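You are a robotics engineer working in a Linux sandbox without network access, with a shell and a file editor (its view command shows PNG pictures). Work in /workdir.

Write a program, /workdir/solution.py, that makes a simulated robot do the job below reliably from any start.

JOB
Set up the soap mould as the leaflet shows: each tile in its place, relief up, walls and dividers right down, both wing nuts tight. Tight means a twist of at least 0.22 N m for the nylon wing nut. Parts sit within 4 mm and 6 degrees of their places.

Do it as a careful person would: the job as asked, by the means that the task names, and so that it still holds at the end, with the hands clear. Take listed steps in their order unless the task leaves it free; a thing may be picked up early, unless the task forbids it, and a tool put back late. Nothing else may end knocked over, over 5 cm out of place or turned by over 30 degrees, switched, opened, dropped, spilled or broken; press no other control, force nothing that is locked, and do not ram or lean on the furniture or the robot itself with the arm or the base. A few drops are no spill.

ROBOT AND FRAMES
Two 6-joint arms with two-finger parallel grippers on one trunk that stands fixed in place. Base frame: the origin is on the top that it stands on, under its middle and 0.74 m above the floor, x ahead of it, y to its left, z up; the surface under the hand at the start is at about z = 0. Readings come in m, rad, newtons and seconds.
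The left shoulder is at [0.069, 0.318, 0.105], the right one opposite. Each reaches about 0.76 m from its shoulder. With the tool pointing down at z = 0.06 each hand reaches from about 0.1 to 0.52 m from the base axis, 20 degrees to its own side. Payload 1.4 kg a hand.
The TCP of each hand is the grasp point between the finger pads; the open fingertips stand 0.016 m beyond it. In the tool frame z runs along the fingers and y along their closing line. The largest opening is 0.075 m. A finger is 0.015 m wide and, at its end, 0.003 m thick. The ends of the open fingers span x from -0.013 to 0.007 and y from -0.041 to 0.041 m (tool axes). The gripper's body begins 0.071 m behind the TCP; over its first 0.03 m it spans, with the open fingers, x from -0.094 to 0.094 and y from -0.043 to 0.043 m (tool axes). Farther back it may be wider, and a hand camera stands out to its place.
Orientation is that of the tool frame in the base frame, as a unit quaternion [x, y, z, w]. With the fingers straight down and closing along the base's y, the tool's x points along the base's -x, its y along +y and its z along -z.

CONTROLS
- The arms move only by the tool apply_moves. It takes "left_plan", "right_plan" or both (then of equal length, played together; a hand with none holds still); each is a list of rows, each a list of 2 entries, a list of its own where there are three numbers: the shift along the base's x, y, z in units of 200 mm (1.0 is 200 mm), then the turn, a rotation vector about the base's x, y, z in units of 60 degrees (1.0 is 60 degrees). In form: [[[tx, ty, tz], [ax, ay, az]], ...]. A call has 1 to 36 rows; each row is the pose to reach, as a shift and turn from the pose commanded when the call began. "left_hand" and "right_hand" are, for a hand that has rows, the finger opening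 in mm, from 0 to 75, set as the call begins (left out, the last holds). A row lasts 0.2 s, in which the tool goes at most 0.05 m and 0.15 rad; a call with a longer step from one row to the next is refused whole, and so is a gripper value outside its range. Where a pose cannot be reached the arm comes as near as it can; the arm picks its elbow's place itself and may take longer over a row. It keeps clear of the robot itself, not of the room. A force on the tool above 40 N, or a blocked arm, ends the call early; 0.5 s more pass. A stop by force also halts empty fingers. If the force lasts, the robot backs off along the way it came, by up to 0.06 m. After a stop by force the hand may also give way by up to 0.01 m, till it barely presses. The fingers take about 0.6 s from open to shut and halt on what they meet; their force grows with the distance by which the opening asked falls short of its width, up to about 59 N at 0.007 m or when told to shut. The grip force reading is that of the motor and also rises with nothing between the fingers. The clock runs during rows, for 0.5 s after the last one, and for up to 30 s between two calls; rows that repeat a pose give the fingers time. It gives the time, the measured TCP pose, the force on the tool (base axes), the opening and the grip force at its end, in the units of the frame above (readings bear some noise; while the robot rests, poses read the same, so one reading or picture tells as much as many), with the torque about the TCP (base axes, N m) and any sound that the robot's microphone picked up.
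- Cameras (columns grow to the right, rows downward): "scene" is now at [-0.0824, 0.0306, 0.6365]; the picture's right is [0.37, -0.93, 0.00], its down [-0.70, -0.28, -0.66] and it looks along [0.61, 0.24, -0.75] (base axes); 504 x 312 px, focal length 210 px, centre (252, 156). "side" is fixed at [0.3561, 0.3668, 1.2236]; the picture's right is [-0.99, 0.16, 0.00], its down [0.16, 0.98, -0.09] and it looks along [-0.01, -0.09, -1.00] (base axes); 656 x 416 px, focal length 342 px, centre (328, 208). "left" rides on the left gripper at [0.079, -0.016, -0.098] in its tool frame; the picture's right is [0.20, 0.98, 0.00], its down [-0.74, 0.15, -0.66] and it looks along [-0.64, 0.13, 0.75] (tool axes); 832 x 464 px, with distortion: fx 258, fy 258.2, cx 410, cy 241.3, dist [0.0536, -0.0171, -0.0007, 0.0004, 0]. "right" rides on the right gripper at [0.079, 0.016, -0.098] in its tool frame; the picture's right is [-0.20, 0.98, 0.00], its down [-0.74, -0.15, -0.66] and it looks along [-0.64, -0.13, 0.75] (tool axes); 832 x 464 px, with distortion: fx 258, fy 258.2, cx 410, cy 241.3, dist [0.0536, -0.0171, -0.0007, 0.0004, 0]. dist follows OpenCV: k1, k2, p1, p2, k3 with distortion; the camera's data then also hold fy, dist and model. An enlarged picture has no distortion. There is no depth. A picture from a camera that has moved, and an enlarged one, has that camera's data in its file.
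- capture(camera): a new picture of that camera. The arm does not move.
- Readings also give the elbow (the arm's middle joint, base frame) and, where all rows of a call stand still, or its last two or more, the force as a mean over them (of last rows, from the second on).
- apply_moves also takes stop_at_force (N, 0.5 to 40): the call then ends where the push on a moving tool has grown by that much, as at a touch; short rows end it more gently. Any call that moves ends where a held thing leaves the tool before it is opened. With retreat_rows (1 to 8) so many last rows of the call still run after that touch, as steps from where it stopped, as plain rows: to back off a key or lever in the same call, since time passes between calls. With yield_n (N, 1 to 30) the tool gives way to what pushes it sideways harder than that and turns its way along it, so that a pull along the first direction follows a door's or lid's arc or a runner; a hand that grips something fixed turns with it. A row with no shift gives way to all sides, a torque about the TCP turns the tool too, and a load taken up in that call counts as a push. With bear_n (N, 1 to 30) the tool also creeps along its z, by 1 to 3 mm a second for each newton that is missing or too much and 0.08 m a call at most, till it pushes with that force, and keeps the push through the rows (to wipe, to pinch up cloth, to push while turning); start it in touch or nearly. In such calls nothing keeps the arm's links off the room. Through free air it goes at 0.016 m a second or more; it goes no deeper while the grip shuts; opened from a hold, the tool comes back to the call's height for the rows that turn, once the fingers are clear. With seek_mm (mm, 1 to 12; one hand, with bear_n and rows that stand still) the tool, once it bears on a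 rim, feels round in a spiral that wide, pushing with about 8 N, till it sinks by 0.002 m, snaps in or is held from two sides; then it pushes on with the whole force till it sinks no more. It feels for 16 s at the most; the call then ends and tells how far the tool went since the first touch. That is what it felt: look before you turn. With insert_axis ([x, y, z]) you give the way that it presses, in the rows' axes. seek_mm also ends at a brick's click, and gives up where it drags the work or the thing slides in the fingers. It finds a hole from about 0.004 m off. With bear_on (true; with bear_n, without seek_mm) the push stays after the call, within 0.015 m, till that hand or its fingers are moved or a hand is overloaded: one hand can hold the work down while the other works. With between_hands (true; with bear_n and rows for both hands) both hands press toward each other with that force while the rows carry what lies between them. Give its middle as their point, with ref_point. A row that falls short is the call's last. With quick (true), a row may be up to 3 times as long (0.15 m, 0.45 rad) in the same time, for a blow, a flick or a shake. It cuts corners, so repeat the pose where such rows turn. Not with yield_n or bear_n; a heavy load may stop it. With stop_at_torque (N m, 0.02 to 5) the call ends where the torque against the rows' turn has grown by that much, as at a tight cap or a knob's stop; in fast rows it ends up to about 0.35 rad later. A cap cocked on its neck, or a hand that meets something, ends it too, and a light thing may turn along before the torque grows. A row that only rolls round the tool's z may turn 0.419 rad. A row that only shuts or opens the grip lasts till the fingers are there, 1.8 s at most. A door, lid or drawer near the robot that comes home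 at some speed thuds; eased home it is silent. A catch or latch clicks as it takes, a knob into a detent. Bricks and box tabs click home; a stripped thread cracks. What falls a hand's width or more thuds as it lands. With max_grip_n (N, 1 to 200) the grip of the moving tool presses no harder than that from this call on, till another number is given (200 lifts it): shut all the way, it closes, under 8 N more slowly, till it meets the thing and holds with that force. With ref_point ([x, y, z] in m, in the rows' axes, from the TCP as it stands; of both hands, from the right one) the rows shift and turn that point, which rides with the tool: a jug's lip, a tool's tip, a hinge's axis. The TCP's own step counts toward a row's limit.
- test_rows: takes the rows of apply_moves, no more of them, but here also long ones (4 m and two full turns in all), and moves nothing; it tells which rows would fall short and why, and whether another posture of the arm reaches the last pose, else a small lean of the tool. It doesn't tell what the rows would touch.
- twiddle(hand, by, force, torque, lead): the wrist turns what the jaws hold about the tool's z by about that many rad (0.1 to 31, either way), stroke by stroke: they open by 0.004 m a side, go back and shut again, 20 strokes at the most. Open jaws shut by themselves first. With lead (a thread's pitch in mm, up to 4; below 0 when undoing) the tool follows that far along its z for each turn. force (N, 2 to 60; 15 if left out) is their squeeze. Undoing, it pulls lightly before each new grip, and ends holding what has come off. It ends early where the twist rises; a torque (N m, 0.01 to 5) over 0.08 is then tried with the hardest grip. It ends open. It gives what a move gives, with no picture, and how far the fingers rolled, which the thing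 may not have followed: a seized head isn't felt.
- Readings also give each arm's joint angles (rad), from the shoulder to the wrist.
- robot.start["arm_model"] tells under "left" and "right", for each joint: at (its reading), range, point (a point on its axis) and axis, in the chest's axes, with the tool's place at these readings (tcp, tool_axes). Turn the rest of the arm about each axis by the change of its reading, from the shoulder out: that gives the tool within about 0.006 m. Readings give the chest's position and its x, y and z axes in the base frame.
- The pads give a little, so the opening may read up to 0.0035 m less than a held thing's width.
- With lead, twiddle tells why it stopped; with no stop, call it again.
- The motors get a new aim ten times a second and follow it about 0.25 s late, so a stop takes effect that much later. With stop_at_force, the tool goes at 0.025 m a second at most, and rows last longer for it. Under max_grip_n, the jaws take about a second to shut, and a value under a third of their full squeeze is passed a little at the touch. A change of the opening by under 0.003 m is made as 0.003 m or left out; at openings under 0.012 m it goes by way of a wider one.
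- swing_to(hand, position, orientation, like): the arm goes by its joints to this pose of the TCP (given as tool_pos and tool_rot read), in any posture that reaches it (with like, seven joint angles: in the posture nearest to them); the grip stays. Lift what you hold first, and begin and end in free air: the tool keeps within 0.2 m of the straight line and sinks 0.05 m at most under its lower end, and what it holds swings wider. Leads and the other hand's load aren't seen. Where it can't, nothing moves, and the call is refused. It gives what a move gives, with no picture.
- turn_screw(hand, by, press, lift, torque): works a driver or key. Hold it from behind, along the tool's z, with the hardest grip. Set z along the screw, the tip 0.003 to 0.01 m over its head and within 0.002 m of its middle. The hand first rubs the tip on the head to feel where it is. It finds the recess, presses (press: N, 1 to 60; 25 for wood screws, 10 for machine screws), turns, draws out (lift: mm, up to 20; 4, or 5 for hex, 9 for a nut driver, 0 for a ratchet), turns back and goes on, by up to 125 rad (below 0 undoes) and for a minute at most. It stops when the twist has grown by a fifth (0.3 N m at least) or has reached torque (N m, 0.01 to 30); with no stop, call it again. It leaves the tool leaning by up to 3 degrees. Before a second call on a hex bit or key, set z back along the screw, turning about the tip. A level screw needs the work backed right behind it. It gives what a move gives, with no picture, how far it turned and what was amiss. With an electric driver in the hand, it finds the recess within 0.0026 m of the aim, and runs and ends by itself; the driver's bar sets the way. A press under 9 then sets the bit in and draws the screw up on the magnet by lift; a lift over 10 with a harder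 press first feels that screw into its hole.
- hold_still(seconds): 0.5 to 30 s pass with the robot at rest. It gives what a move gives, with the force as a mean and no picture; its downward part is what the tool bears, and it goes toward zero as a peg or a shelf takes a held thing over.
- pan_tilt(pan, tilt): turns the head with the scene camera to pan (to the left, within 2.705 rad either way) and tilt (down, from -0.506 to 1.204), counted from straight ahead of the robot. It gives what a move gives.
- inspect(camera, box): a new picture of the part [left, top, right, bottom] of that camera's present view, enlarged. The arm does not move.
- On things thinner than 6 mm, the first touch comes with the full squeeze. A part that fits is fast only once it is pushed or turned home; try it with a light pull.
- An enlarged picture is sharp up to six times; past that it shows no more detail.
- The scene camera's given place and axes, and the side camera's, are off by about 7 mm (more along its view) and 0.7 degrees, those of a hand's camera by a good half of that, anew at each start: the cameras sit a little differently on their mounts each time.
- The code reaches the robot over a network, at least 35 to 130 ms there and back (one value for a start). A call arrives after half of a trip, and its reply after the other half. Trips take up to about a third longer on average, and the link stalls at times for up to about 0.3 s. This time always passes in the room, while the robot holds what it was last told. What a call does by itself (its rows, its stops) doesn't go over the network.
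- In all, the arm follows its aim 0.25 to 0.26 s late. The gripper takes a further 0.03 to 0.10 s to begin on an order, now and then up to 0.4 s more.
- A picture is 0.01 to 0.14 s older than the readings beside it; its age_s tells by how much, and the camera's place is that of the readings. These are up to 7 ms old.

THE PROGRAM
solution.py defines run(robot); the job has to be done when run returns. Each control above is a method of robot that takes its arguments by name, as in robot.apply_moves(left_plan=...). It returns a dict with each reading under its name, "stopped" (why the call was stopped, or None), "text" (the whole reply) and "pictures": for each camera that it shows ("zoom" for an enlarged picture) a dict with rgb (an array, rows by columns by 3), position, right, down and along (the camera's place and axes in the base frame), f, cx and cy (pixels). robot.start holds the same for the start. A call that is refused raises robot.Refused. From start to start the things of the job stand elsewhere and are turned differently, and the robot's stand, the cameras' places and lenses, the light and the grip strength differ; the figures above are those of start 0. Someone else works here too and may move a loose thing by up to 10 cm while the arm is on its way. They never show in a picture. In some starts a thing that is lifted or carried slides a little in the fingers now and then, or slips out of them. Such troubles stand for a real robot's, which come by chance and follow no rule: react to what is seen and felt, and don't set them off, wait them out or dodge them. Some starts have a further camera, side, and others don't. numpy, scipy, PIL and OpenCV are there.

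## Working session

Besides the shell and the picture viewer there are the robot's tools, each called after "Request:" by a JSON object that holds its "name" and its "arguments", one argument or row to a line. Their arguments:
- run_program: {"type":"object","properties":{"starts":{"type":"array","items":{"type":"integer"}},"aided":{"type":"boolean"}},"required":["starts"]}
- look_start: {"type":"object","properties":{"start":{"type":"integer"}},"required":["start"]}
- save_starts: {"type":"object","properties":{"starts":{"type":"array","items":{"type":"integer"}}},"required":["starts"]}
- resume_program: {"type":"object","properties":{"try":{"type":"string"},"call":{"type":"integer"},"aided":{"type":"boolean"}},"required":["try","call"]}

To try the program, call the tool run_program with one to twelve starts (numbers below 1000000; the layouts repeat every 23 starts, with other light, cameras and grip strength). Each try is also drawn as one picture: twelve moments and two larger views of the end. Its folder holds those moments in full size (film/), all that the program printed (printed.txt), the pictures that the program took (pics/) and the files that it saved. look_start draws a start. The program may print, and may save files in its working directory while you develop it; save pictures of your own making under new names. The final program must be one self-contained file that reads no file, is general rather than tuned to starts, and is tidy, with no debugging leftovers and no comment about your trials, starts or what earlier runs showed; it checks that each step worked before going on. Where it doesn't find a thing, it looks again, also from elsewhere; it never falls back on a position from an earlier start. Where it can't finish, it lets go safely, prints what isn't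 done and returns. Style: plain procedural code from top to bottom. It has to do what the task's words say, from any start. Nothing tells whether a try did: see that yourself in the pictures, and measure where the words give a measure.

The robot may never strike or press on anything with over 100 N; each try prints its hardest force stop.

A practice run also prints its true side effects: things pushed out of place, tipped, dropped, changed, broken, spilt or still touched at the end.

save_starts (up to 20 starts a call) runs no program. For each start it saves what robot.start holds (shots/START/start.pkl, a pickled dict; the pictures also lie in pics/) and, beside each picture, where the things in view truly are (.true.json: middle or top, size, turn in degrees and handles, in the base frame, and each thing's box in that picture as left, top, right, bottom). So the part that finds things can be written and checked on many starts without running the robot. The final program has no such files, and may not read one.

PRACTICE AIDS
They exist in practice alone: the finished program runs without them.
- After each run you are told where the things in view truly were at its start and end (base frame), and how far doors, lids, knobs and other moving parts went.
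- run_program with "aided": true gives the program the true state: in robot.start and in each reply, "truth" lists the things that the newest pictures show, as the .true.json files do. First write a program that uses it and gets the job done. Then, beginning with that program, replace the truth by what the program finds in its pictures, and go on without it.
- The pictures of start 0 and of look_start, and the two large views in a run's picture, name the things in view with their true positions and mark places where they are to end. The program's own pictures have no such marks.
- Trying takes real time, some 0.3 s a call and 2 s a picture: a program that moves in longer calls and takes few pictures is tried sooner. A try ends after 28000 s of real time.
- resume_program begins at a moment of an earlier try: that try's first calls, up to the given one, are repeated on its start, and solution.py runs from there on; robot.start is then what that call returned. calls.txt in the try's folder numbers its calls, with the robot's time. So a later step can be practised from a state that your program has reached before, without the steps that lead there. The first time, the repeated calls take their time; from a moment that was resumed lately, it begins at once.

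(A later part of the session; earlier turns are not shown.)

```bash
cd /workdir; cat dev/trace.py; cat dev/tr.sh; cat dev/ed.py; cat dev/n3.py; grep -n "stroke\|nut" runs/054_start118/trace.txt | tail -90 | cut -c1-220
```

```text
# ================= dev only
import re, pickle, time, json, os, traceback
np.set_printoptions(precision=1, suppress=True, linewidth=220)
LOG = open('trace.txt', 'w', buffering=1)
CALLS = [0]; SEEN = {}
class Proxy:
    def __init__(s, r): s.r = r; s.start = r.start; s.Refused = r.Refused
    def __getattr__(s, n):
        f = getattr(s.r, n)
        def g(*a, **k):
            CALLS[0] += 1
            out = f(*a, **k)
            if out.get('stopped'): log('   STOPPED', n, out['stopped'])
            if n not in ('inspect', 'capture'):
                for l in out.get('text', '').split('\n'):
                    key = re.sub(r'[-0-9.]+', '#', l)
                    if l.split(':')[0] not in s.start and 'mean force' not in l and 'joints allow' not in l and 'stopped in row' not in l and SEEN.setdefault(key, 0) < (50 if re.search('sound|heard|click|thud|crack', l) else 2):
                        SEEN[key] += 1; log('   TEXT', n, l)
            return out
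        return g
def log(*a): print(re.sub(r'\[ ', '[', re.sub(r'(?<![0-9])-0\.(?![0-9])', '0.', re.sub(' +', ' ', ' '.join(map(str, (CALLS[0],) + a))))), file=LOG)
def mmdeg(d): return np.r_[d[:3] * 1e3, np.degrees(d[3:])]
def draw(view, scene, poses, wanted, spacing=3.0):
    im = np.clip(view['rgb'], 0, 255).astype(np.uint8).copy()
    e = visible_edges(view, scene, poses, set(wanted), spacing)
    if len(e['uv']):
        e['at'], e['quality'] = edge_candidates(view, e, 3)
        gap, w, _ = edge_residuals(view, e, poses, [], 2.5)
        for p, g, ww in zip(e['uv'], gap, w):
            im[int(round(p[1])), int(round(p[0]))] = (0, 255, 255) if ww > 0.1 and abs(g) < 1.3 else (255, 0, 0)
    return im
DEPTH = [0]; LASTFIT = {}
_fit = fit
def fit(views, scene, poses, priors, wanted, *a, **k):
    r = _fit(views, scene, poses, priors, wanted, *a, **k)
    LASTFIT.update(views=views, scene=scene, r=r, wanted=wanted, priors=priors, n=LASTFIT.get('n', 0) + 1)
    return r
def show_fit(tag):
    if 'r' not in LASTFIT: return
    f = LASTFIT; r = f['r']
    ims = [draw(v, f['scene'], r['poses'], f['wanted']) for v in f['views']]
    h = max(i.shape[0] for i in ims)
    cv2.imwrite(f'fit_{CALLS[0]:04d}_{tag}.jpg', np.hstack([np.pad(i, ((0, h - i.shape[0]), (0, 0), (0, 0))) for i in ims])[..., ::-1], [1, 92])
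    out = []
    for p in f['priors']:
        P = r['poses'][p['parent']] if p['parent'] else np.eye(4)
        d = mmdeg(offset(inv(P) @ r['poses'][p['body']], p['nominal']))
        if p is f['priors'][-1] or p is f['priors'][0] or np.abs(d).max() > 2:
            out.append(f"{p['body'].split(' at ')[0]} {r['share'].get(p['body'], total_share(r, f['wanted'])):.2f}/{r['count'].get(p['body'], sum(r['count'].values()))} {d}")
    log('   fit', tag, f"x{f['n']}", ' | '.join(out)); LASTFIT.clear()
def traced(name, after=None, show=False):
    f = globals()[name]
    def g(*a, **k):
        t = time.time()
        if show: LASTFIT.clear()
        try:
            out = f(*a, **k)
        except Setback as e:
            if show: show_fit(name)
            log(name, 'SETBACK', e); raise
        if show: show_fit(name)
        try:
            if after: log(name, after(out, *a, **k))
        except Exception as e: log(name, 'trace error', e)
        return out
    globals()[name] = g
def forces(job, arm): return f"F{np.array(job['now'][arm + '_force']).round().astype(int)} lag{(offset(aim(job, arm), tool(job, arm))[:3] * 1e3).round().astype(int)}"
traced('fingertips_seen', lambda o, *a: None if o is None else o * 1e3, True)
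traced('anchored', None, True)
traced('solve_calibration', lambda o, job, c, *a: f"{c} {o} dq{np.degrees(job['calibration'][c])} stand{mmdeg(offset(job['stand'][c], np.eye(4)))} mount{mmdeg(offset(job['mount'][c], job['nominal mount'][c]))}")
traced('map_clutter', lambda o, job, *a: np.array([job['walls'][1][2][1], job['walls'][0][3][1]]) * 1e3)
traced('survey', lambda o, job, names, v: f"{len(v)} views " + ' '.join(f"{n}:{MERIT.get(n, 0):.2f}{np.round(job['poses'][n][:3, 3] * 1e3).astype(int) if n in job['poses'] else None}" for n in names))
MERIT = {}
_spot = spot
def spot(job, v, name, *a, **k):
    o = _spot(job, v, name, *a, **k); MERIT[name] = o[0]; return o
traced('sight', None, True)
traced('locate', None, True)
traced('plan_move', lambda p, *a: p and f"{p['name']} {p['grasp']['arm']} g{p['grasp']['index']} {'seat' if 'seat' in p else 'rough' if 'rough' in p else 'hand' if 'next grasp' in p else 'bench'} cost {p['cost']:.1f} {(p['goal'][:3, 3] * 1e3).astype(int)}")
traced('line_up', lambda o, job, arm, target, *a, **k: f"{mmdeg(offset(tool(job, arm), target))} {forces(job, arm)}")
traced('reach', lambda o, job, arm, target, **k: f"{mmdeg(offset(tool(job, arm), target))} {forces(job, arm)} q{joints(job, arm).round(2) * 10}")
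traced('scrub', lambda o, job, arm, *a: f"z {tool(job, arm)[2, 3] * 1e3:.1f} {forces(job, arm)}")
traced('lower', lambda o, job, arm, target, *a, **k: f"{mmdeg(offset(tool(job, arm), target))} z {tool(job, arm)[2, 3] * 1e3:.1f} {forces(job, arm)}")
traced('set_jaws', lambda o, job, arm, w, *a, **k: f"{arm} {w * 1e3:.1f} -> {opening(job, arm) * 1e3:.1f} {job['now'][arm + '_finger_force']} at {tool(job, arm)[:3, 3] * 1e3} {forces(job, arm)}")
traced('read_nut', lambda o, job, arm, name: f"{o * 1e3:.1f} yaw {np.degrees(heading(job['poses'][name])) % 180:.0f} rel {(np.degrees(heading(job['poses'][name]) - heading(tool(job, arm))) + 90) % 180 - 90:.0f}", True)
traced('plan_stroke', lambda o, *a: f"{o['arm']} {np.degrees(rotvec(o['lean']))} {np.degrees(o['first']):.0f}")
traced('turn_nut', lambda o, job, st, *a: f"{o} {job['now'][st['arm'] + '_wrist_torque'][2]:.2f} idle {np.median(st['idle']):.2f} left {stroke_yaw(job, st) - st['last']:.2f} of {st['first'] - st['last']:.2f} grip {job['now'][st['arm'] + '_finger_force']} {opening(job, st['arm']) * 1e3:.1f} off {(apply(tool(job, st['arm']), [-0.002, -0.001, 0.016]) - st['centre']) * 1e3} {forces(job, st['arm'])}")
traced('find_group', lambda o, j, v, n, *a: f'{n[0]} {o}', True)
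def rel(k, T, goal): return mmdeg(offset(min([inv(goal) @ T @ a for a in alike(k)], key=lambda A: apart(k, A, np.eye(4))), np.eye(4)))
traced('misfit', lambda o, k, T, goal: f"{k} {np.array(o) * 1e3} {rel(k, T, goal)}")
def save_state(job):
    st = {k: v for k, v in job.items() if k != 'robot'}
    st['now'] = {k: v for k, v in st['now'].items() if k != 'pictures'}
    seats = [s for step in STEPS for _, s in step]
    st['placed'] = {n: [i for i, s in enumerate(seats) if s is t][0] for n, t in job['placed'].items()}
    st['lens'] = {k: dict(v, rgb=np.zeros(v['rgb'].shape[:2] + (0,))) for k, v in job['lens'].items()}
    pickle.dump(st, open(f'state_{CALLS[0]:04d}.pkl', 'wb'))
def load_state(path, robot):
    job = pickle.load(open(path, 'rb')); job['robot'] = robot; job.setdefault('doubted', set()); job.setdefault('tight', set()); job.setdefault('in vain', [])
    seats = [s for step in STEPS for _, s in step]
    job['placed'] = {n: seats[i] for n, i in job['placed'].items()}
    if 'racks' in job:
        L = [T for k, T in job['racks'] if k == 'long divider'][0]; Sh = [T for k, T in job.pop('racks') if k != 'long divider'][0]
        job['kind']['rack'] = 'rack'; job['poses']['rack'] = pose(rz(heading(L)), apply(L, (0, 0.024 * np.sign((inv(L) @ Sh)[1, 3]), 0)) * [1, 1, 0])
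        job.update({'failed': {}, 'setbacks': 0, 'last seen': {}, 'bench colour': {'head': job['bench colour']}, 'doubted': set()})
    return job
import resource
_next_move, _take_stock, _prepare = next_move, take_stock, prepare
def staged(f):
    def g(job):
        if f is not _prepare: save_state(job)
        log('====', f.__name__, f"t={job['now']['time']:.0f} real={time.time() - T0:.0f} placed={len(job['placed'])} {resource.getrusage(0).ru_maxrss // 1000}MB")
        try:
            return f(job)
        except Setback as e:
            log('!!!!', e); raise
    return g
next_move, take_stock, prepare = map(staged, (next_move, take_stock, prepare))
_route = route
def route(*a):
    o = _route(*a)
    if o[1].min() < min(o[1][0], o[1][-1], 0.012) - 0.004: log('   route lacks', 'least', round(o[1].min() * 1e3), 'ends', (o[1][[0, -1]] * 1e3).round())
    return o
def brief(T): return None if T is None else f"{(T[:3, 3] * 1e3).astype(int)} up{T[2, :3].round(2) * 100} yaw {np.degrees(heading(T)):.0f}"
traced('out_of_place', lambda o, *a: o)
traced('wall_faces', lambda o, *a: np.array(list(o.values())) * 1e3)
traced('push_outward', lambda o, *a: o)
_rwr = right_way_round
def right_way_round(views, scene, poses, name, kind):
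    o = _rwr(views, scene, poses, name, kind)
    if kind in TILES and (views[0]['source'] != 'head' or o[2, 2] < 0.5):
        log('   marks', views[0]['source'], name, round(o[2, 2]), [round(float(sum(marks_seen(v, scene, dict(poses, **{name: T}), name, kind) for v in views)), 2) for T in (o, o @ flipped(kind))])
    return o
_best_guess = best_guess
def best_guess(job, views, name, guesses):
    t = time.time(); o = _best_guess(job, views, name, guesses)
    log('best_guess', name, views[0]['source'], len(guesses), f"{o[0]:.2f}", brief(o[1]), f"{time.time() - t:.0f}s")
    if o[1] is not None:
        scene = bench_scene(job) + [(name, SHAPES[job['kind'][name]], np.eye(4))]
        LASTFIT.update(views=views, scene=scene, r=dict(poses=dict(poses_with(job, views), **{name: o[1]})), wanted={name}, priors=[])
        show_fit('guess_' + views[0]['source'])
    st = {k: v for k, v in job.items() if k not in ('robot', 'now', 'lens', 'placed')}
    pickle.dump((st, [dict(v, maps={}, rgb=v['rgb'].astype(np.uint8)) for v in views], name, guesses), open(f"guess_{CALLS[0]:04d}_{name[:4]}.pkl", 'wb'))
    return o
JOB = {}; _begin = begin
def begin(robot):
    JOB['job'] = _begin(robot); return JOB['job']
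_run = run
T0 = time.time()
def run(robot):
    robot = Proxy(robot)
    try:
        if RESUME and robot.start['time'] > 1:
            def gap(p):
                now = pickle.load(open('/workdir/' + p, 'rb'))['now']
                return abs(now['time'] - robot.start['time']) + 1000 * sum(norm(np.subtract(now[k], robot.start.get(k, now[k]))) for k in ('left_tool_pos', 'right_tool_pos'))
            path = min(RESUME, key=gap)
            CALLS[0] = int(path[-8:-4]); job = JOB['job'] = load_state('/workdir/' + path, robot); log('resumed', path, gap(path))
            EXPERIMENT(job) if 'EXPERIMENT' in globals() else (work(job), finish(job))
        else:
            _run(robot)
    except Exception:
        log(traceback.format_exc()[-500:]); print(traceback.format_exc()[-100:])
    if JOB: save_state(JOB['job'])
    log("end", f"real={time.time() - T0:.0f}")
#!/bin/bash
# tr.sh RUN [from] [lines] [width] : compact trace
grep -v '^ *File\|^ *[~^]' /workdir/runs/$1*/trace.txt | awk -v a=${2:-0} '$1>=a' | sed 's/fit locate/loc/; s/ [0-9.]*\/[0-9]* \[[-0-9. ]*\] |/ |/' | cut -c1-${4:-150} | head -${3:-80}
def edit(p, *pairs):
    p='/workdir/'+p; s=open(p).read()
    for a,b in pairs:
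        assert s.count(a)==1,(p,a,s.count(a))
        s=s.replace(a,b)
    open(p,'w').write(s)
def between(p,a,b):
    s=open('/workdir/'+p).read(); i=s.index(a); return s[i:s.index(b,i+1)] if b else s[i:]
import sys,glob,re,numpy as np
exec(open('/workdir/dev/lib.py').read())
for d in sorted(sum([glob.glob('runs/'+a+'*') for a in sys.argv[1:]],[])):
    rows=[]
    for l in open(d+'/trace.txt'):
        w=l.split()
        if len(w)>2 and w[1]=='plan_stroke': rows.append([' '.join(w[2:6]),[]])
        if len(w)>2 and w[1]=='turn_nut' and 'off' in l: rows[-1][1].append(float(re.search(r'off \[(.*?)\]',l)[1].split()[2]))
    job=load(sorted(glob.glob(d+'/state_*.pkl'))[-1]); B=inv(job['poses']['base'])
    ys=[]
    for n in [n for n in job['placed'] if job['kind'][n]=='nut']:
        c=min((c for c in job['placed'] if job['kind'][c]=='cleat'),key=lambda c:norm(job['poses'][c][:3,3]-job['poses'][n][:3,3]))
        ys.append(diff(B@job['poses'][c],nearest_alike('cleat',job['placed'][c],B@job['poses'][c]))[5])
    for r,y in zip(rows,ys): print(d[5:],r[0],' '.join(f'{z:.0f}' for z in r[1]),f'yaw {y:.1f}')
558:771 turn_nut False 0.12 idle 0.07 left -0.00 of 3.49 grip 1.2 19.0 off [0.1 0.9 -5. ] F[-1 0 4] lag[0 1 -6]
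560:775 fit read_nut x3 nut 2 0.72/133 [0.3 -0.2 0.1 1.2 1.1 -1.9]
561:775 read_nut 7.3 yaw 78 rel 14
563:781 turn_nut False 0.06 idle 0.06 left -0.00 of 3.49 grip 3.1 19.1 off [-0.9 -0.4 -2.3] F[1 -1 2] lag[0 2 0]
565:785 fit read_nut x3 nut 2 0.68/132 [0.2 -0.2 0.6 1.6 1.2 -1.4]
566:785 read_nut 8.3 yaw 82 rel 17
568:790 turn_nut False 0.06 idle 0.06 left -0.00 of 3.49 grip 1.7 19.0 off [-0.9 1.3 -2.4] F[2 -1 1] lag[1 0 1]
570:794 fit read_nut x9 nut 2 0.18/129 [0. -0.1 0.9 0.1 1.5 -4.8]
571:794 read_nut 9.5 yaw 81 rel 16
573:797 turn_nut False 0.07 idle 0.06 left -0.00 of 3.49 grip 2.7 19.4 off [-1. 0.4 -0.3] F[2 -1 2] lag[0 1 1]
575:801 fit read_nut x3 nut 2 0.78/130 [-0.4 -0.1 0.1 0.8 -0.3 0.6]
576:801 read_nut 5.6 yaw 81 rel 17
578:804 turn_nut False 0.05 idle 0.06 left -0.00 of 3.49 grip 1.1 19.3 off [0.8 -0.6 -1.8] F[2 -1 1] lag[-1 2 0]
580:808 fit read_nut x3 nut 2 0.73/130 [-0.5 0. 0.1 0.6 -0.4 0.9]
581:808 read_nut 4.4 yaw 81 rel 16
583:811 turn_nut False 0.07 idle 0.06 left -0.00 of 3.49 grip 3.3 19.4 off [0.8 -1. -2.1] F[0 0 1] lag[0 2 0]
585:815 fit read_nut x3 nut 2 0.74/114 [-0.1 0. -0.6 0.1 0.1 -0.3]
586:815 read_nut 2.3 yaw 81 rel 17
588:818 turn_nut False 0.06 idle 0.06 left -0.00 of 3.49 grip 3.1 19.4 off [0.3 -2.9 0.4] F[1 -2 2] lag[0 4 0]
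590:822 fit read_nut x3 nut 2 0.74/138 [-0.2 0. -0.9 1.4 0.3 1.1]
591:822 read_nut 1.4 yaw 82 rel 17
593:825 turn_nut False 0.05 idle 0.06 left -0.00 of 3.49 grip 1.2 19.3 off [0.8 -0.7 -0.6] F[0 0 1] lag[0 2 1]
595:829 fit read_nut x3 nut 2 0.67/113 [-0.1 0. -1.2 0.3 -0.4 -0.3]
596:829 read_nut 0.6 yaw 80 rel 16
598:859 turn_nut False 0.09 idle 0.06 left -0.00 of 3.49 grip 3.2 19.6 off [-0.6 -3.2 -0.6] F[1 -2 1] lag[1 5 2]
600:863 fit read_nut x3 nut 2 0.70/139 [-0.1 0. -1.4 1.3 -0.1 1.1]
601:863 read_nut 0.6 yaw 82 rel 18
603:893 turn_nut False 0.01 idle 0.06 left -0.00 of 3.49 grip 3.3 19.2 off [0.5 -1.5 -0.5] F[2 -2 2] lag[-1 3 1]
605:897 fit read_nut x3 nut 2 0.69/116 [0. -0.1 -2. 1.4 0. 0.2]
606:897 read_nut 0.2 yaw 81 rel 16
608:923 turn_nut True 0.52 idle 0.06 left 0.64 of 3.49 grip 19.2 21.2 off [2.2 -4.1 0.3] F[2 -3 4] lag[-2 6 0]
610:926 fit read_nut x3 nut 2 0.80/112 [0.1 0.2 -2.3 -0.3 -1.8 -0.8]
611:926 read_nut -0.1 yaw 130 rel 47
613:927 plan_move nut 1 left gNone rough cost 1.1 [359 316 7]
614:930 fit sight x1 left 0.83/103 [0. 0. 4.1 0. 0. 0. ] | nut 1 0.91/103 [0.6 -1.3 -0.2 -0.3 0.6 -0.6]
622:954 fit find_group x1 head 0.84/2876 [0. 0. 0.3 0. 0. 0. ] | cleat 1 0.96/276 [0.1 0. -0.4 -0.4 0.1 -4.6] | nut 2 0.90/75 [0. 0. 0.6 -1. 0.1 3.7]
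626:954 survey 2 views nut 1:0.92[357 315 7]
627:954 best_guess nut 1 head 11 1.00 [355 314 8] up[2. 100. 2.] yaw -120 1s
629:958 best_guess nut 1 left 7 1.00 [355 314 8] up[5. 100. 1.] yaw -122 1s
632:958 plan_move nut 1 left g42 seat cost 6.3 [146 164 87]
633:960 fit sight x1 left 0.57/120 [0. 0. 1.1 0. -0.1 0. ] | nut 1 0.62/120 [-0.5 0.1 0. 0.8 1.4 -0.2]
637:971 fit locate x1 left 0.81/2664 [-0.4 -0.3 -1.8 -0.3 0. 0. ] | nut 1 0.75/208 [-0.7 -0.5 0.1 0.8 -0.5 1.2]
638:971 misfit nut [2.7 23.6] [-0.7 2.6 23.2 0.8 -0.9 -0.1]
641:977 fit locate x1 left 0.78/2786 [-0.3 -0.2 0.1 -0.3 0.1 -0.2] | nut 1 0.59/193 [0.2 0.1 0.3 -0.1 1.2 0. ]
642:977 misfit nut [0.5 0.3] [0.1 -0.4 0. -1.8 0.4 0.1]
645:980 plan_stroke left [0. 0. 0.] 40
646:983 fit read_nut x3 nut 1 0.77/112 [-0.3 0. 0.3 0.7 1. -0.6]
647:983 read_nut 5.8 yaw 87 rel 48
649:986 turn_nut False 0.06 idle 0.07 left -0.00 of 3.49 grip 1.8 19.0 off [-0.2 -1.9 -3.8] F[0 0 0] lag[-1 2 -1]
651:990 fit read_nut x3 nut 1 0.75/135 [-0.2 0. 0.3 -0.1 0.1 -0.1]
652:990 read_nut 5.9 yaw 55 rel 15
654:993 turn_nut False 0.12 idle 0.08 left -0.00 of 3.49 grip 1.6 19.3 off [0.8 -2.4 -4.1] F[1 0 0] lag[-1 3 -1]
656:997 fit read_nut x3 nut 1 0.76/115 [-0.1 0. 0.4 -0.1 -0.1 -0.4]
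657:997 read_nut 5.4 yaw 55 rel 16
659:1001 turn_nut False 0.04 idle 0.07 left -0.00 of 3.49 grip 1.3 19.0 off [1.7 -1.5 -4.8] F[0 -1 0] lag[-1 3 0]
661:1005 fit read_nut x3 nut 1 0.77/138 [0.1 -0.1 -0.1 -0.7 -0.5 0.5]
662:1005 read_nut 4.7 yaw 53 rel 13
664:1008 turn_nut False 0.08 idle 0.08 left -0.00 of 3.49 grip 2.2 19.0 off [0.8 -1.9 -4.5] F[0 -2 0] lag[0 3 1]
666:1012 fit read_nut x3 nut 1 0.75/138 [0.1 -0.2 -0.1 -0.6 -0.2 0.4]
667:1012 read_nut 4.2 yaw 55 rel 15
669:1015 turn_nut False 0.07 idle 0.08 left -0.00 of 3.49 grip 1.7 19.4 off [0.3 -2.6 -4.8] F[1 -1 0] lag[0 3 1]
671:1019 fit read_nut x3 nut 1 0.72/115 [0. -0.1 0.1 -0.6 -0.1 0.1]
672:1019 read_nut 3.8 yaw 57 rel 18
674:1022 turn_nut False 0.08 idle 0.08 left -0.00 of 3.49 grip 1.5 19.0 off [1.1 -1.3 -4.6] F[1 -3 0] lag[-1 1 0]
676:1026 fit read_nut x3 nut 1 0.76/116 [0. -0.1 0. -0.7 0. 0.3]
677:1026 read_nut 3.0 yaw 54 rel 15
679:1029 turn_nut False 0.10 idle 0.08 left -0.00 of 3.49 grip 2.2 19.0 off [0.4 -1.8 -5.1] F[1 0 0] lag[0 2 0]
681:1033 fit read_nut x3 nut 1 0.73/117 [0.1 -0.1 -0.2 -0.7 -0.1 0.2]
682:1033 read_nut 2.7 yaw 55 rel 16
684:1036 turn_nut False 0.13 idle 0.08 left -0.00 of 3.49 grip 1.8 19.0 off [0.5 -1.1 -5.3] F[0 -2 -1] lag[0 2 1]
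686:1040 fit read_nut x3 nut 1 0.75/119 [0. 0. -0.3 -0.4 0.1 0.5]
687:1040 read_nut 2.3 yaw 55 rel 15
689:1043 turn_nut False 0.08 idle 0.08 left -0.00 of 3.49 grip 1.8 18.8 off [0.6 -1.8 -4.9] F[1 -2 0] lag[0 3 1]
691:1047 fit read_nut x3 nut 1 0.73/117 [0.1 0. -0.3 -0.6 0. 0.6]
692:1047 read_nut 1.8 yaw 54 rel 15
694:1050 turn_nut False 0.09 idle 0.08 left -0.00 of 3.49 grip 2.1 19.2 off [0. -1.9 -5. ] F[-1 -1 0] lag[1 3 0]
696:1054 fit read_nut x3 nut 1 0.75/117 [0.1 -0.1 -1.1 -0.6 -0.1 -0.1]
697:1054 read_nut 1.1 yaw 56 rel 17
699:1084 turn_nut False 0.07 idle 0.08 left -0.00 of 3.49 grip 0.9 19.0 off [0.3 -2. -1.9] F[0 -1 1] lag[1 2 0]
701:1088 fit read_nut x3 nut 1 0.70/118 [0.1 0. -1.2 -0.3 0. 0. ]
702:1088 read_nut 1.0 yaw 56 rel 17
704:1118 turn_nut False 0.11 idle 0.08 left -0.00 of 3.49 grip 1.2 18.8 off [0.3 -1.7 -1.9] F[0 0 1] lag[1 2 1]
706:1122 fit read_nut x3 nut 1 0.69/114 [0.1 -0.1 -1.5 -0.3 -0.2 0.7]
707:1122 read_nut 0.5 yaw 56 rel 16
709:1152 turn_nut False 0.26 idle 0.08 left -0.00 of 3.49 grip 4.8 19.4 off [0.5 -2.1 -2.6] F[0 -2 1] lag[0 2 1]
711:1156 fit read_nut x3 nut 1 0.70/136 [-0.1 0. -2. 0.3 0.5 -0.5]
712:1156 read_nut 0.2 yaw 59 rel 20
714:1163 turn_nut True 0.45 idle 0.08 left 2.98 of 3.49 grip 48.2 16.7 off [1.1 1.4 -4.6] F[0 2 -3] lag[0 -1 4]
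716:1166 fit read_nut x3 nut 1 0.67/108 [-0.1 0. -2.9 0.9 1. 0.7]
717:1166 read_nut 0.0 yaw 44 rel 33
```

```bash
cd /workdir; cat dev/lib.py; python dev/n3.py 052 053 054 2>&1 | cut -c1-150; ls runs/054_start118 | head -30 | tr '\n' ' '
```

```text
import pickle,time,json,sys,glob,os
from PIL import Image
for f in sorted(glob.glob('/workdir/src/[0-9]*.py')): exec(compile(open(f).read(),f,'exec'))
np.set_printoptions(precision=2,suppress=True,linewidth=200)
NAME={'mould base':'base','side wall':'wall','end block':'block','long divider':'long divider','short divider':'short divider','clamp cleat':'cleat','sun tile':'sun','leaf tile':'leaf','flower tile':'flower'}
LAY=json.load(open('/workdir/dev/layouts.json'))
def truth_of(s): return [(NAME[t['name']],pose(rz(np.radians(t['yaw'])),t['centre'][:2]+[t['foot_top_z'][0]])) for t in LAY[str(s%23)]]
def sheet(ims,cols,out='/workdir/dev/a.png',scale=1):
    h=max(i.shape[0] for i in ims);w=max(i.shape[1] for i in ims)
    M=np.zeros((h*((len(ims)+cols-1)//cols),w*cols,3),np.uint8)
    for k,i in enumerate(ims): M[(k//cols)*h:,(k%cols)*w:][:i.shape[0],:i.shape[1]]=i
    Image.fromarray(cv2.resize(M,None,fx=scale,fy=scale,interpolation=cv2.INTER_AREA)).save(out)
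def diff(A,B): d=offset(A,B); return np.r_[d[:3]*1e3,np.degrees(d[3:])]
def stitched(q): return dict(q[0],rgb=np.vstack([np.hstack([q[0]['rgb'],q[1]['rgb']]),np.hstack([q[2]['rgb'],q[3]['rgb']])]))

def load(path, robot=None):
    job = pickle.load(open(path, 'rb')); job['robot'] = robot; job.setdefault('doubted', set()); job.setdefault('tight', set()); job.setdefault('in vain', [])
    seats = [s for step in STEPS for _, s in step]
    job['placed'] = {n: seats[i] for n, i in job['placed'].items()}
    if 'racks' in job:
        L = [T for k, T in job['racks'] if k == 'long divider'][0]; Sh = [T for k, T in job.pop('racks') if k != 'long divider'][0]
        job['kind']['rack'] = 'rack'; job['poses']['rack'] = pose(rz(heading(L)), apply(L, (0, 0.024 * np.sign((inv(L) @ Sh)[1, 3]), 0)) * [1, 1, 0])
        job.update({'failed': {}, 'setbacks': 0, 'last seen': {}, 'bench colour': {'head': job['bench colour']}, 'doubted': set()})
    return job

def pic(run,n):
    calls=[int(l.split()[0]) for l in open(f'/workdir/runs/{run}/calls.txt') if 'inspect' in l]
    files=sorted(glob.glob(f'/workdir/runs/{run}/pics/*_zoom.json'),key=lambda f:int(os.path.basename(f).split('_')[0]))
    f=files[calls.index(n)-len(calls)]; j=json.load(open(f)); j['rgb']=np.array(Image.open(f[:-4]+'png').convert('RGB')); return j
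052_start102 left [-2.8 -2.8 0. 3 2 -4 1 2 1 -1 1 -2 3 -1 -1 1 yaw -0.0
052_start102 left [0. 0. 0.] -5 -5 -4 -4 -4 -5 -4 -5 -4 -4 -5 -4 -3 -4 yaw -0.3
052_start103 right [0. 0. 0.] -4 -5 -4 -3 -3 -3 -2 -3 -2 -3 -5 -5 -2 -0 yaw 0.0
052_start103 left [0. 0. 0.] -5 -5 -3 -2 -0 -1 -1 -2 -2 -1 -1 -1 -0 yaw -0.7
052_start105 left [0. 0. 0.] -6 -5 -5 -5 -4 -5 -5 -4 -5 -5 -4 -3 -2 yaw 0.0
052_start105 left [0. 0. 0.] -4 -3 -3 -5 -4 -3 -3 -2 -2 -3 -3 -1 -1 0 yaw -0.2
052_start106 right [0. 0. 0.] -6 -6 -4 -2 -3 -3 -3 -3 -3 -3 -3 -2 -1 yaw -0.0
052_start107 left [0. 0. 0.] -6 -6 -5 -6 -3 -5 -5 -5 -6 -5 -5 -1 -4 yaw 0.0
052_start107 left [-4. 0. 0.] -2 -1 -0 0 0 -3 1 -2 -1 1 1 -2 -0 yaw 0.3
052_start108 right [0. 0. 0.] -6 -6 -6 -6 -5 -5 -5 -4 -3 -4 -1 -3 -0 yaw -0.4
052_start108 left [0. 0. 0.] -5 -6 -5 -4 -4 -4 -5 -4 -5 -6 -4 -4 -4 yaw 0.0
053_start109 left [0. 0. 0.] -5 -6 -5 -6 -6 -5 -5 -4 -5 -5 -5 -4 -5 yaw 0.1
053_start109 left [0. 0. 0.] -6 -6 -6 -4 -2 -3 -1 -2 -2 -2 -2 -2 0 -2 yaw -2.7
053_start110 right [0. 0. 0.] -5 -4 -4 -4 -4 -4 -3 -3 -4 -6 -5 -5 -1 -3 yaw 0.0
053_start110 left [0. 0. 0.] -5 -4 -4 -4 -4 -4 -4 -4 -4 -4 -4 -4 -1 yaw -0.2
053_start112 left [0. 0. 0.] -5 -5 -4 -4 -4 -3 -2 -3 -3 -4 -3 -4 -0 yaw 0.0
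053_start112 right [0. 0. 0.] -5 -6 -6 -6 -3 -3 -3 -3 -2 -3 -1 -1 -1 yaw -1.8
053_start113 left [0. 0. 0.] -6 -2 -2 -1 -4 -2 -4 -0 -1 -2 -2 -1 -0 yaw 0.0
053_start113 left [0. 0. 0.] -4 -4 -4 -3 -4 -4 -4 -5 -5 -5 -5 -1 -0 yaw -0.9
053_start114 left [-8.1 -8.1 0. -2 4 5 5 4 4 6 5 1 5 5 0 2 yaw 0.3
053_start114 left [0. 0. 0.] -5 -4 -4 -2 -2 -2 -3 -2 -4 -3 -0 -1 -1 yaw -0.6
053_start129 left [0. 0. 0.] -6 -4 -3 -2 -2 -3 -5 -4 -3 -2 -3 -3 -0 yaw -0.0
053_start129 right [0. 0. 0.] -5 -3 -2 -5 -2 -2 -3 -1 -2 -3 -2 -0 -2 yaw 0.1
054_start115 left [0. 0. 0.] -6 -6 -5 -5 -3 -2 -3 -2 -2 -2 -3 -2 -0 yaw -0.0
054_start115 left [0. 0. 0.] -4 -4 -5 -4 -5 -5 -5 -4 -4 -5 -4 -4 -2 -1 yaw -1.5
054_start116 left [0. 0. 0.] -5 -6 -3 -4 -3 -3 -3 -5 -4 -3 -4 -3 0 yaw 0.0
054_start116 right [2.8 -2.8 0. -2 1 1 2 1 4 -5 0 2 3 -1 -1 -1 1 yaw -0.2
054_start117 right [0. 0. 0.] -4 -1 0 -1 -2 0 -1 -0 -0 -0 -2 -1 -1 0 yaw 0.0
054_start117 left [0. 0. 0.] -6 -4 -3 -2 -2 -4 -3 -3 -3 -2 -2 -1 0 yaw -0.3
054_start118 left [0. 0. 0.] -5 -6 -5 -2 -2 -0 -2 -2 0 -1 -1 -0 0 yaw 0.0
054_start118 left [0. 0. 0.] -4 -4 -5 -4 -5 -5 -5 -5 -5 -5 -2 -2 -3 -5 yaw -2.3
054_start119 left [0. 0. 0.] -6 -6 -4 -3 -4 -5 -2 -4 -1 -2 -1 -0 0 yaw -0.0
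054_start119 left [-5.7 -5.7 0. -1 4 5 1 3 3 6 7 9 6 4 6 0 2 yaw -0.2
054_start120 left [0. 0. 0.] -4 -3 -6 -5 -5 -4 -5 -4 -5 -5 -4 -2 -1 -4 yaw -0.2
054_start120 left [0. 0. 0.] -4 -2 -2 -2 -1 -1 -1 -3 -1 -1 -1 -1 -0 0 yaw 0.5
calls.txt film film.png fit_0027_anchored.jpg fit_0027_find_group.jpg fit_0031_fingertips_seen.jpg fit_0034_anchored.jpg fit_0036_anchored.jpg fit_0038_anchored.jpg fit_0040_anchored.jpg fit_0043_anchored.jpg fit_0046_anchored.jpg fit_0048_anchored.jpg fit_0050_anchored.jpg fit_0052_anchored.jpg fit_0056_fingertips_seen.jpg fit_0059_anchored.jpg fit_0061_anchored.jpg fit_0063_anchored.jpg fit_0065_anchored.jpg fit_0067_anchored.jpg fit_0069_anchored.jpg fit_0071_anchored.jpg fit_0074_anchored.jpg fit_0076_anchored.jpg fit_0079_sight.jpg fit_0089_locate.jpg fit_0098_locate.jpg fit_0101_sight.jpg fit_0109_locate.jpg 
```

```bash
cd /workdir; ls runs/054_start118 | grep -v "^fit_\|^state_\|^guess_"; cat runs/054_start118/printed.txt; cat dev/n2.py; cat dev/stat.py
```

```text
calls.txt
film
film.png
pics
printed.txt
solution.py
trace.txt
Setback: the wall is not right down in its place
The mould is set up.
exec(open('/workdir/dev/lib.py').read())
import re
def replay(run,state,verbose=True,draws=()):
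    job=load(f'runs/{run}/state_{state:04d}.pkl'); name=loose_nuts(job)[0]
    L=[l.split() for l in open(f'runs/{run}/trace.txt')]
    L=[w for w in L if w[0].isdigit() and int(w[0])>=state]
    arm=[w[2] for w in L if w[1]=='plan_stroke'][0]
    calls=[]
    for w in L[1:]:
        if w[1]=='====' and int(w[0])>state: break
        if w[1]=='read_nut' and w[2]!='SETBACK': calls.append((int(w[0]),float(w[2]),float(w[4])))
    job['joint_error'][arm]=job['calibration'][arm]; job['now'][arm+'_opening']=0.062
    out=[];ims=[]
    for n,h,yaw in calls:
        p=pic(run,n); T=camera_pose(p)@inv(job['nominal mount'][arm])
        job['now'][arm+'_tool_pos']=T[:3,3]; job['now'][arm+'_tool_rot']=Rotation.from_matrix(T[:3,:3]).as_quat()
        globals()['enlarged']=lambda *a:p
        if out: job['poses'][name]=pose(rz(np.radians(yaw)),job['poses'][name][:3,3])
        try: g=read_nut(job,arm,name)
        except Setback: g=np.nan
        nominal=tool_for(dict(job,joint_error=job['calibration']),arm,joints(job,arm))
        B=inv(job['poses']['base'])
        cleat=min((c for c in job['placed'] if job['kind'][c]=='cleat'),key=lambda c:norm(job['poses'][c][:3,3]-job['poses'][name][:3,3]))
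        cl=diff(B@job['poses'][cleat],nearest_alike('cleat',job['placed'][cleat],B@job['poses'][cleat]))
        if verbose: print(n,h,round(g*1e3,1),'hand',diff(B@tool(job,arm),B@nominal).round(1),'cleat',cl.round(1))
        out.append((g*1e3,*diff(B@tool(job,arm),B@nominal)[:3],cl[5]))
        if n in draws:
            view=look(job,arm,outline(job,name)); scene,poses=scene_now(job); ims.append(draw(view,scene,poses,mould(job)))
    if ims: sheet(ims,2,scale=0.8)
    return np.array(out)
src=open('dev/trace.py').read(); exec(src[src.index('def draw'):src.index('DEPTH =')])
if __name__=='__main__': replay(sys.argv[1],int(sys.argv[2]),draws=[int(a) for a in sys.argv[3:]])
import sys,re,glob
# stat.py RUNGLOB : one line per run: for each move kind(arm) tries[s scrubs] final misfit
for d in sorted(glob.glob('/workdir/runs/'+sys.argv[1]+'*')):
    out=[];cur=None
    for l in open(d+'/trace.txt'):
        w=l.split()
        if len(w)<2: continue
        if w[1]=='plan_move':
            m=re.match(r'\d+ plan_move (\w+)(?: (divider))? \d (\w)\w+ g\w+ (\w+)',l)
            cur=dict(n=(m[1][:4]+m[3].upper()+dict(seat='',bench='>',rough='~',hand='=')[m[4]]) if m else 'NONE',s=0,u=0,f='',c=w[0]); out.append(cur)
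        elif cur:
            if w[1]=='scrub': cur['s']+=1
            if w[1]=='line_up': cur['u']+=1
            if w[1]=='misfit': cur['f']=re.search(r'\[(.*?)\]',l)[1].replace(' ','/')
            if w[1]=='turn_nut': cur['t']=cur.get('t',0)+1; cur['f']=f"t{cur['t']}:{w[3]}"
            if w[1]=='!!!!': cur['f']+=f" !{w[0]}:{' '.join(w[2:])[4:28]}!"
        if w[1]=='end': out.append(dict(n='end',s=0,u=0,f=' '.join(w[2:]),c=w[0]))
    print(d.split('/')[-1],' '.join(f"{c['n']}{'s'*c['s']}{'u'*(c['u']-2-c.get('t',0))}({c['f']})" for c in out))
```

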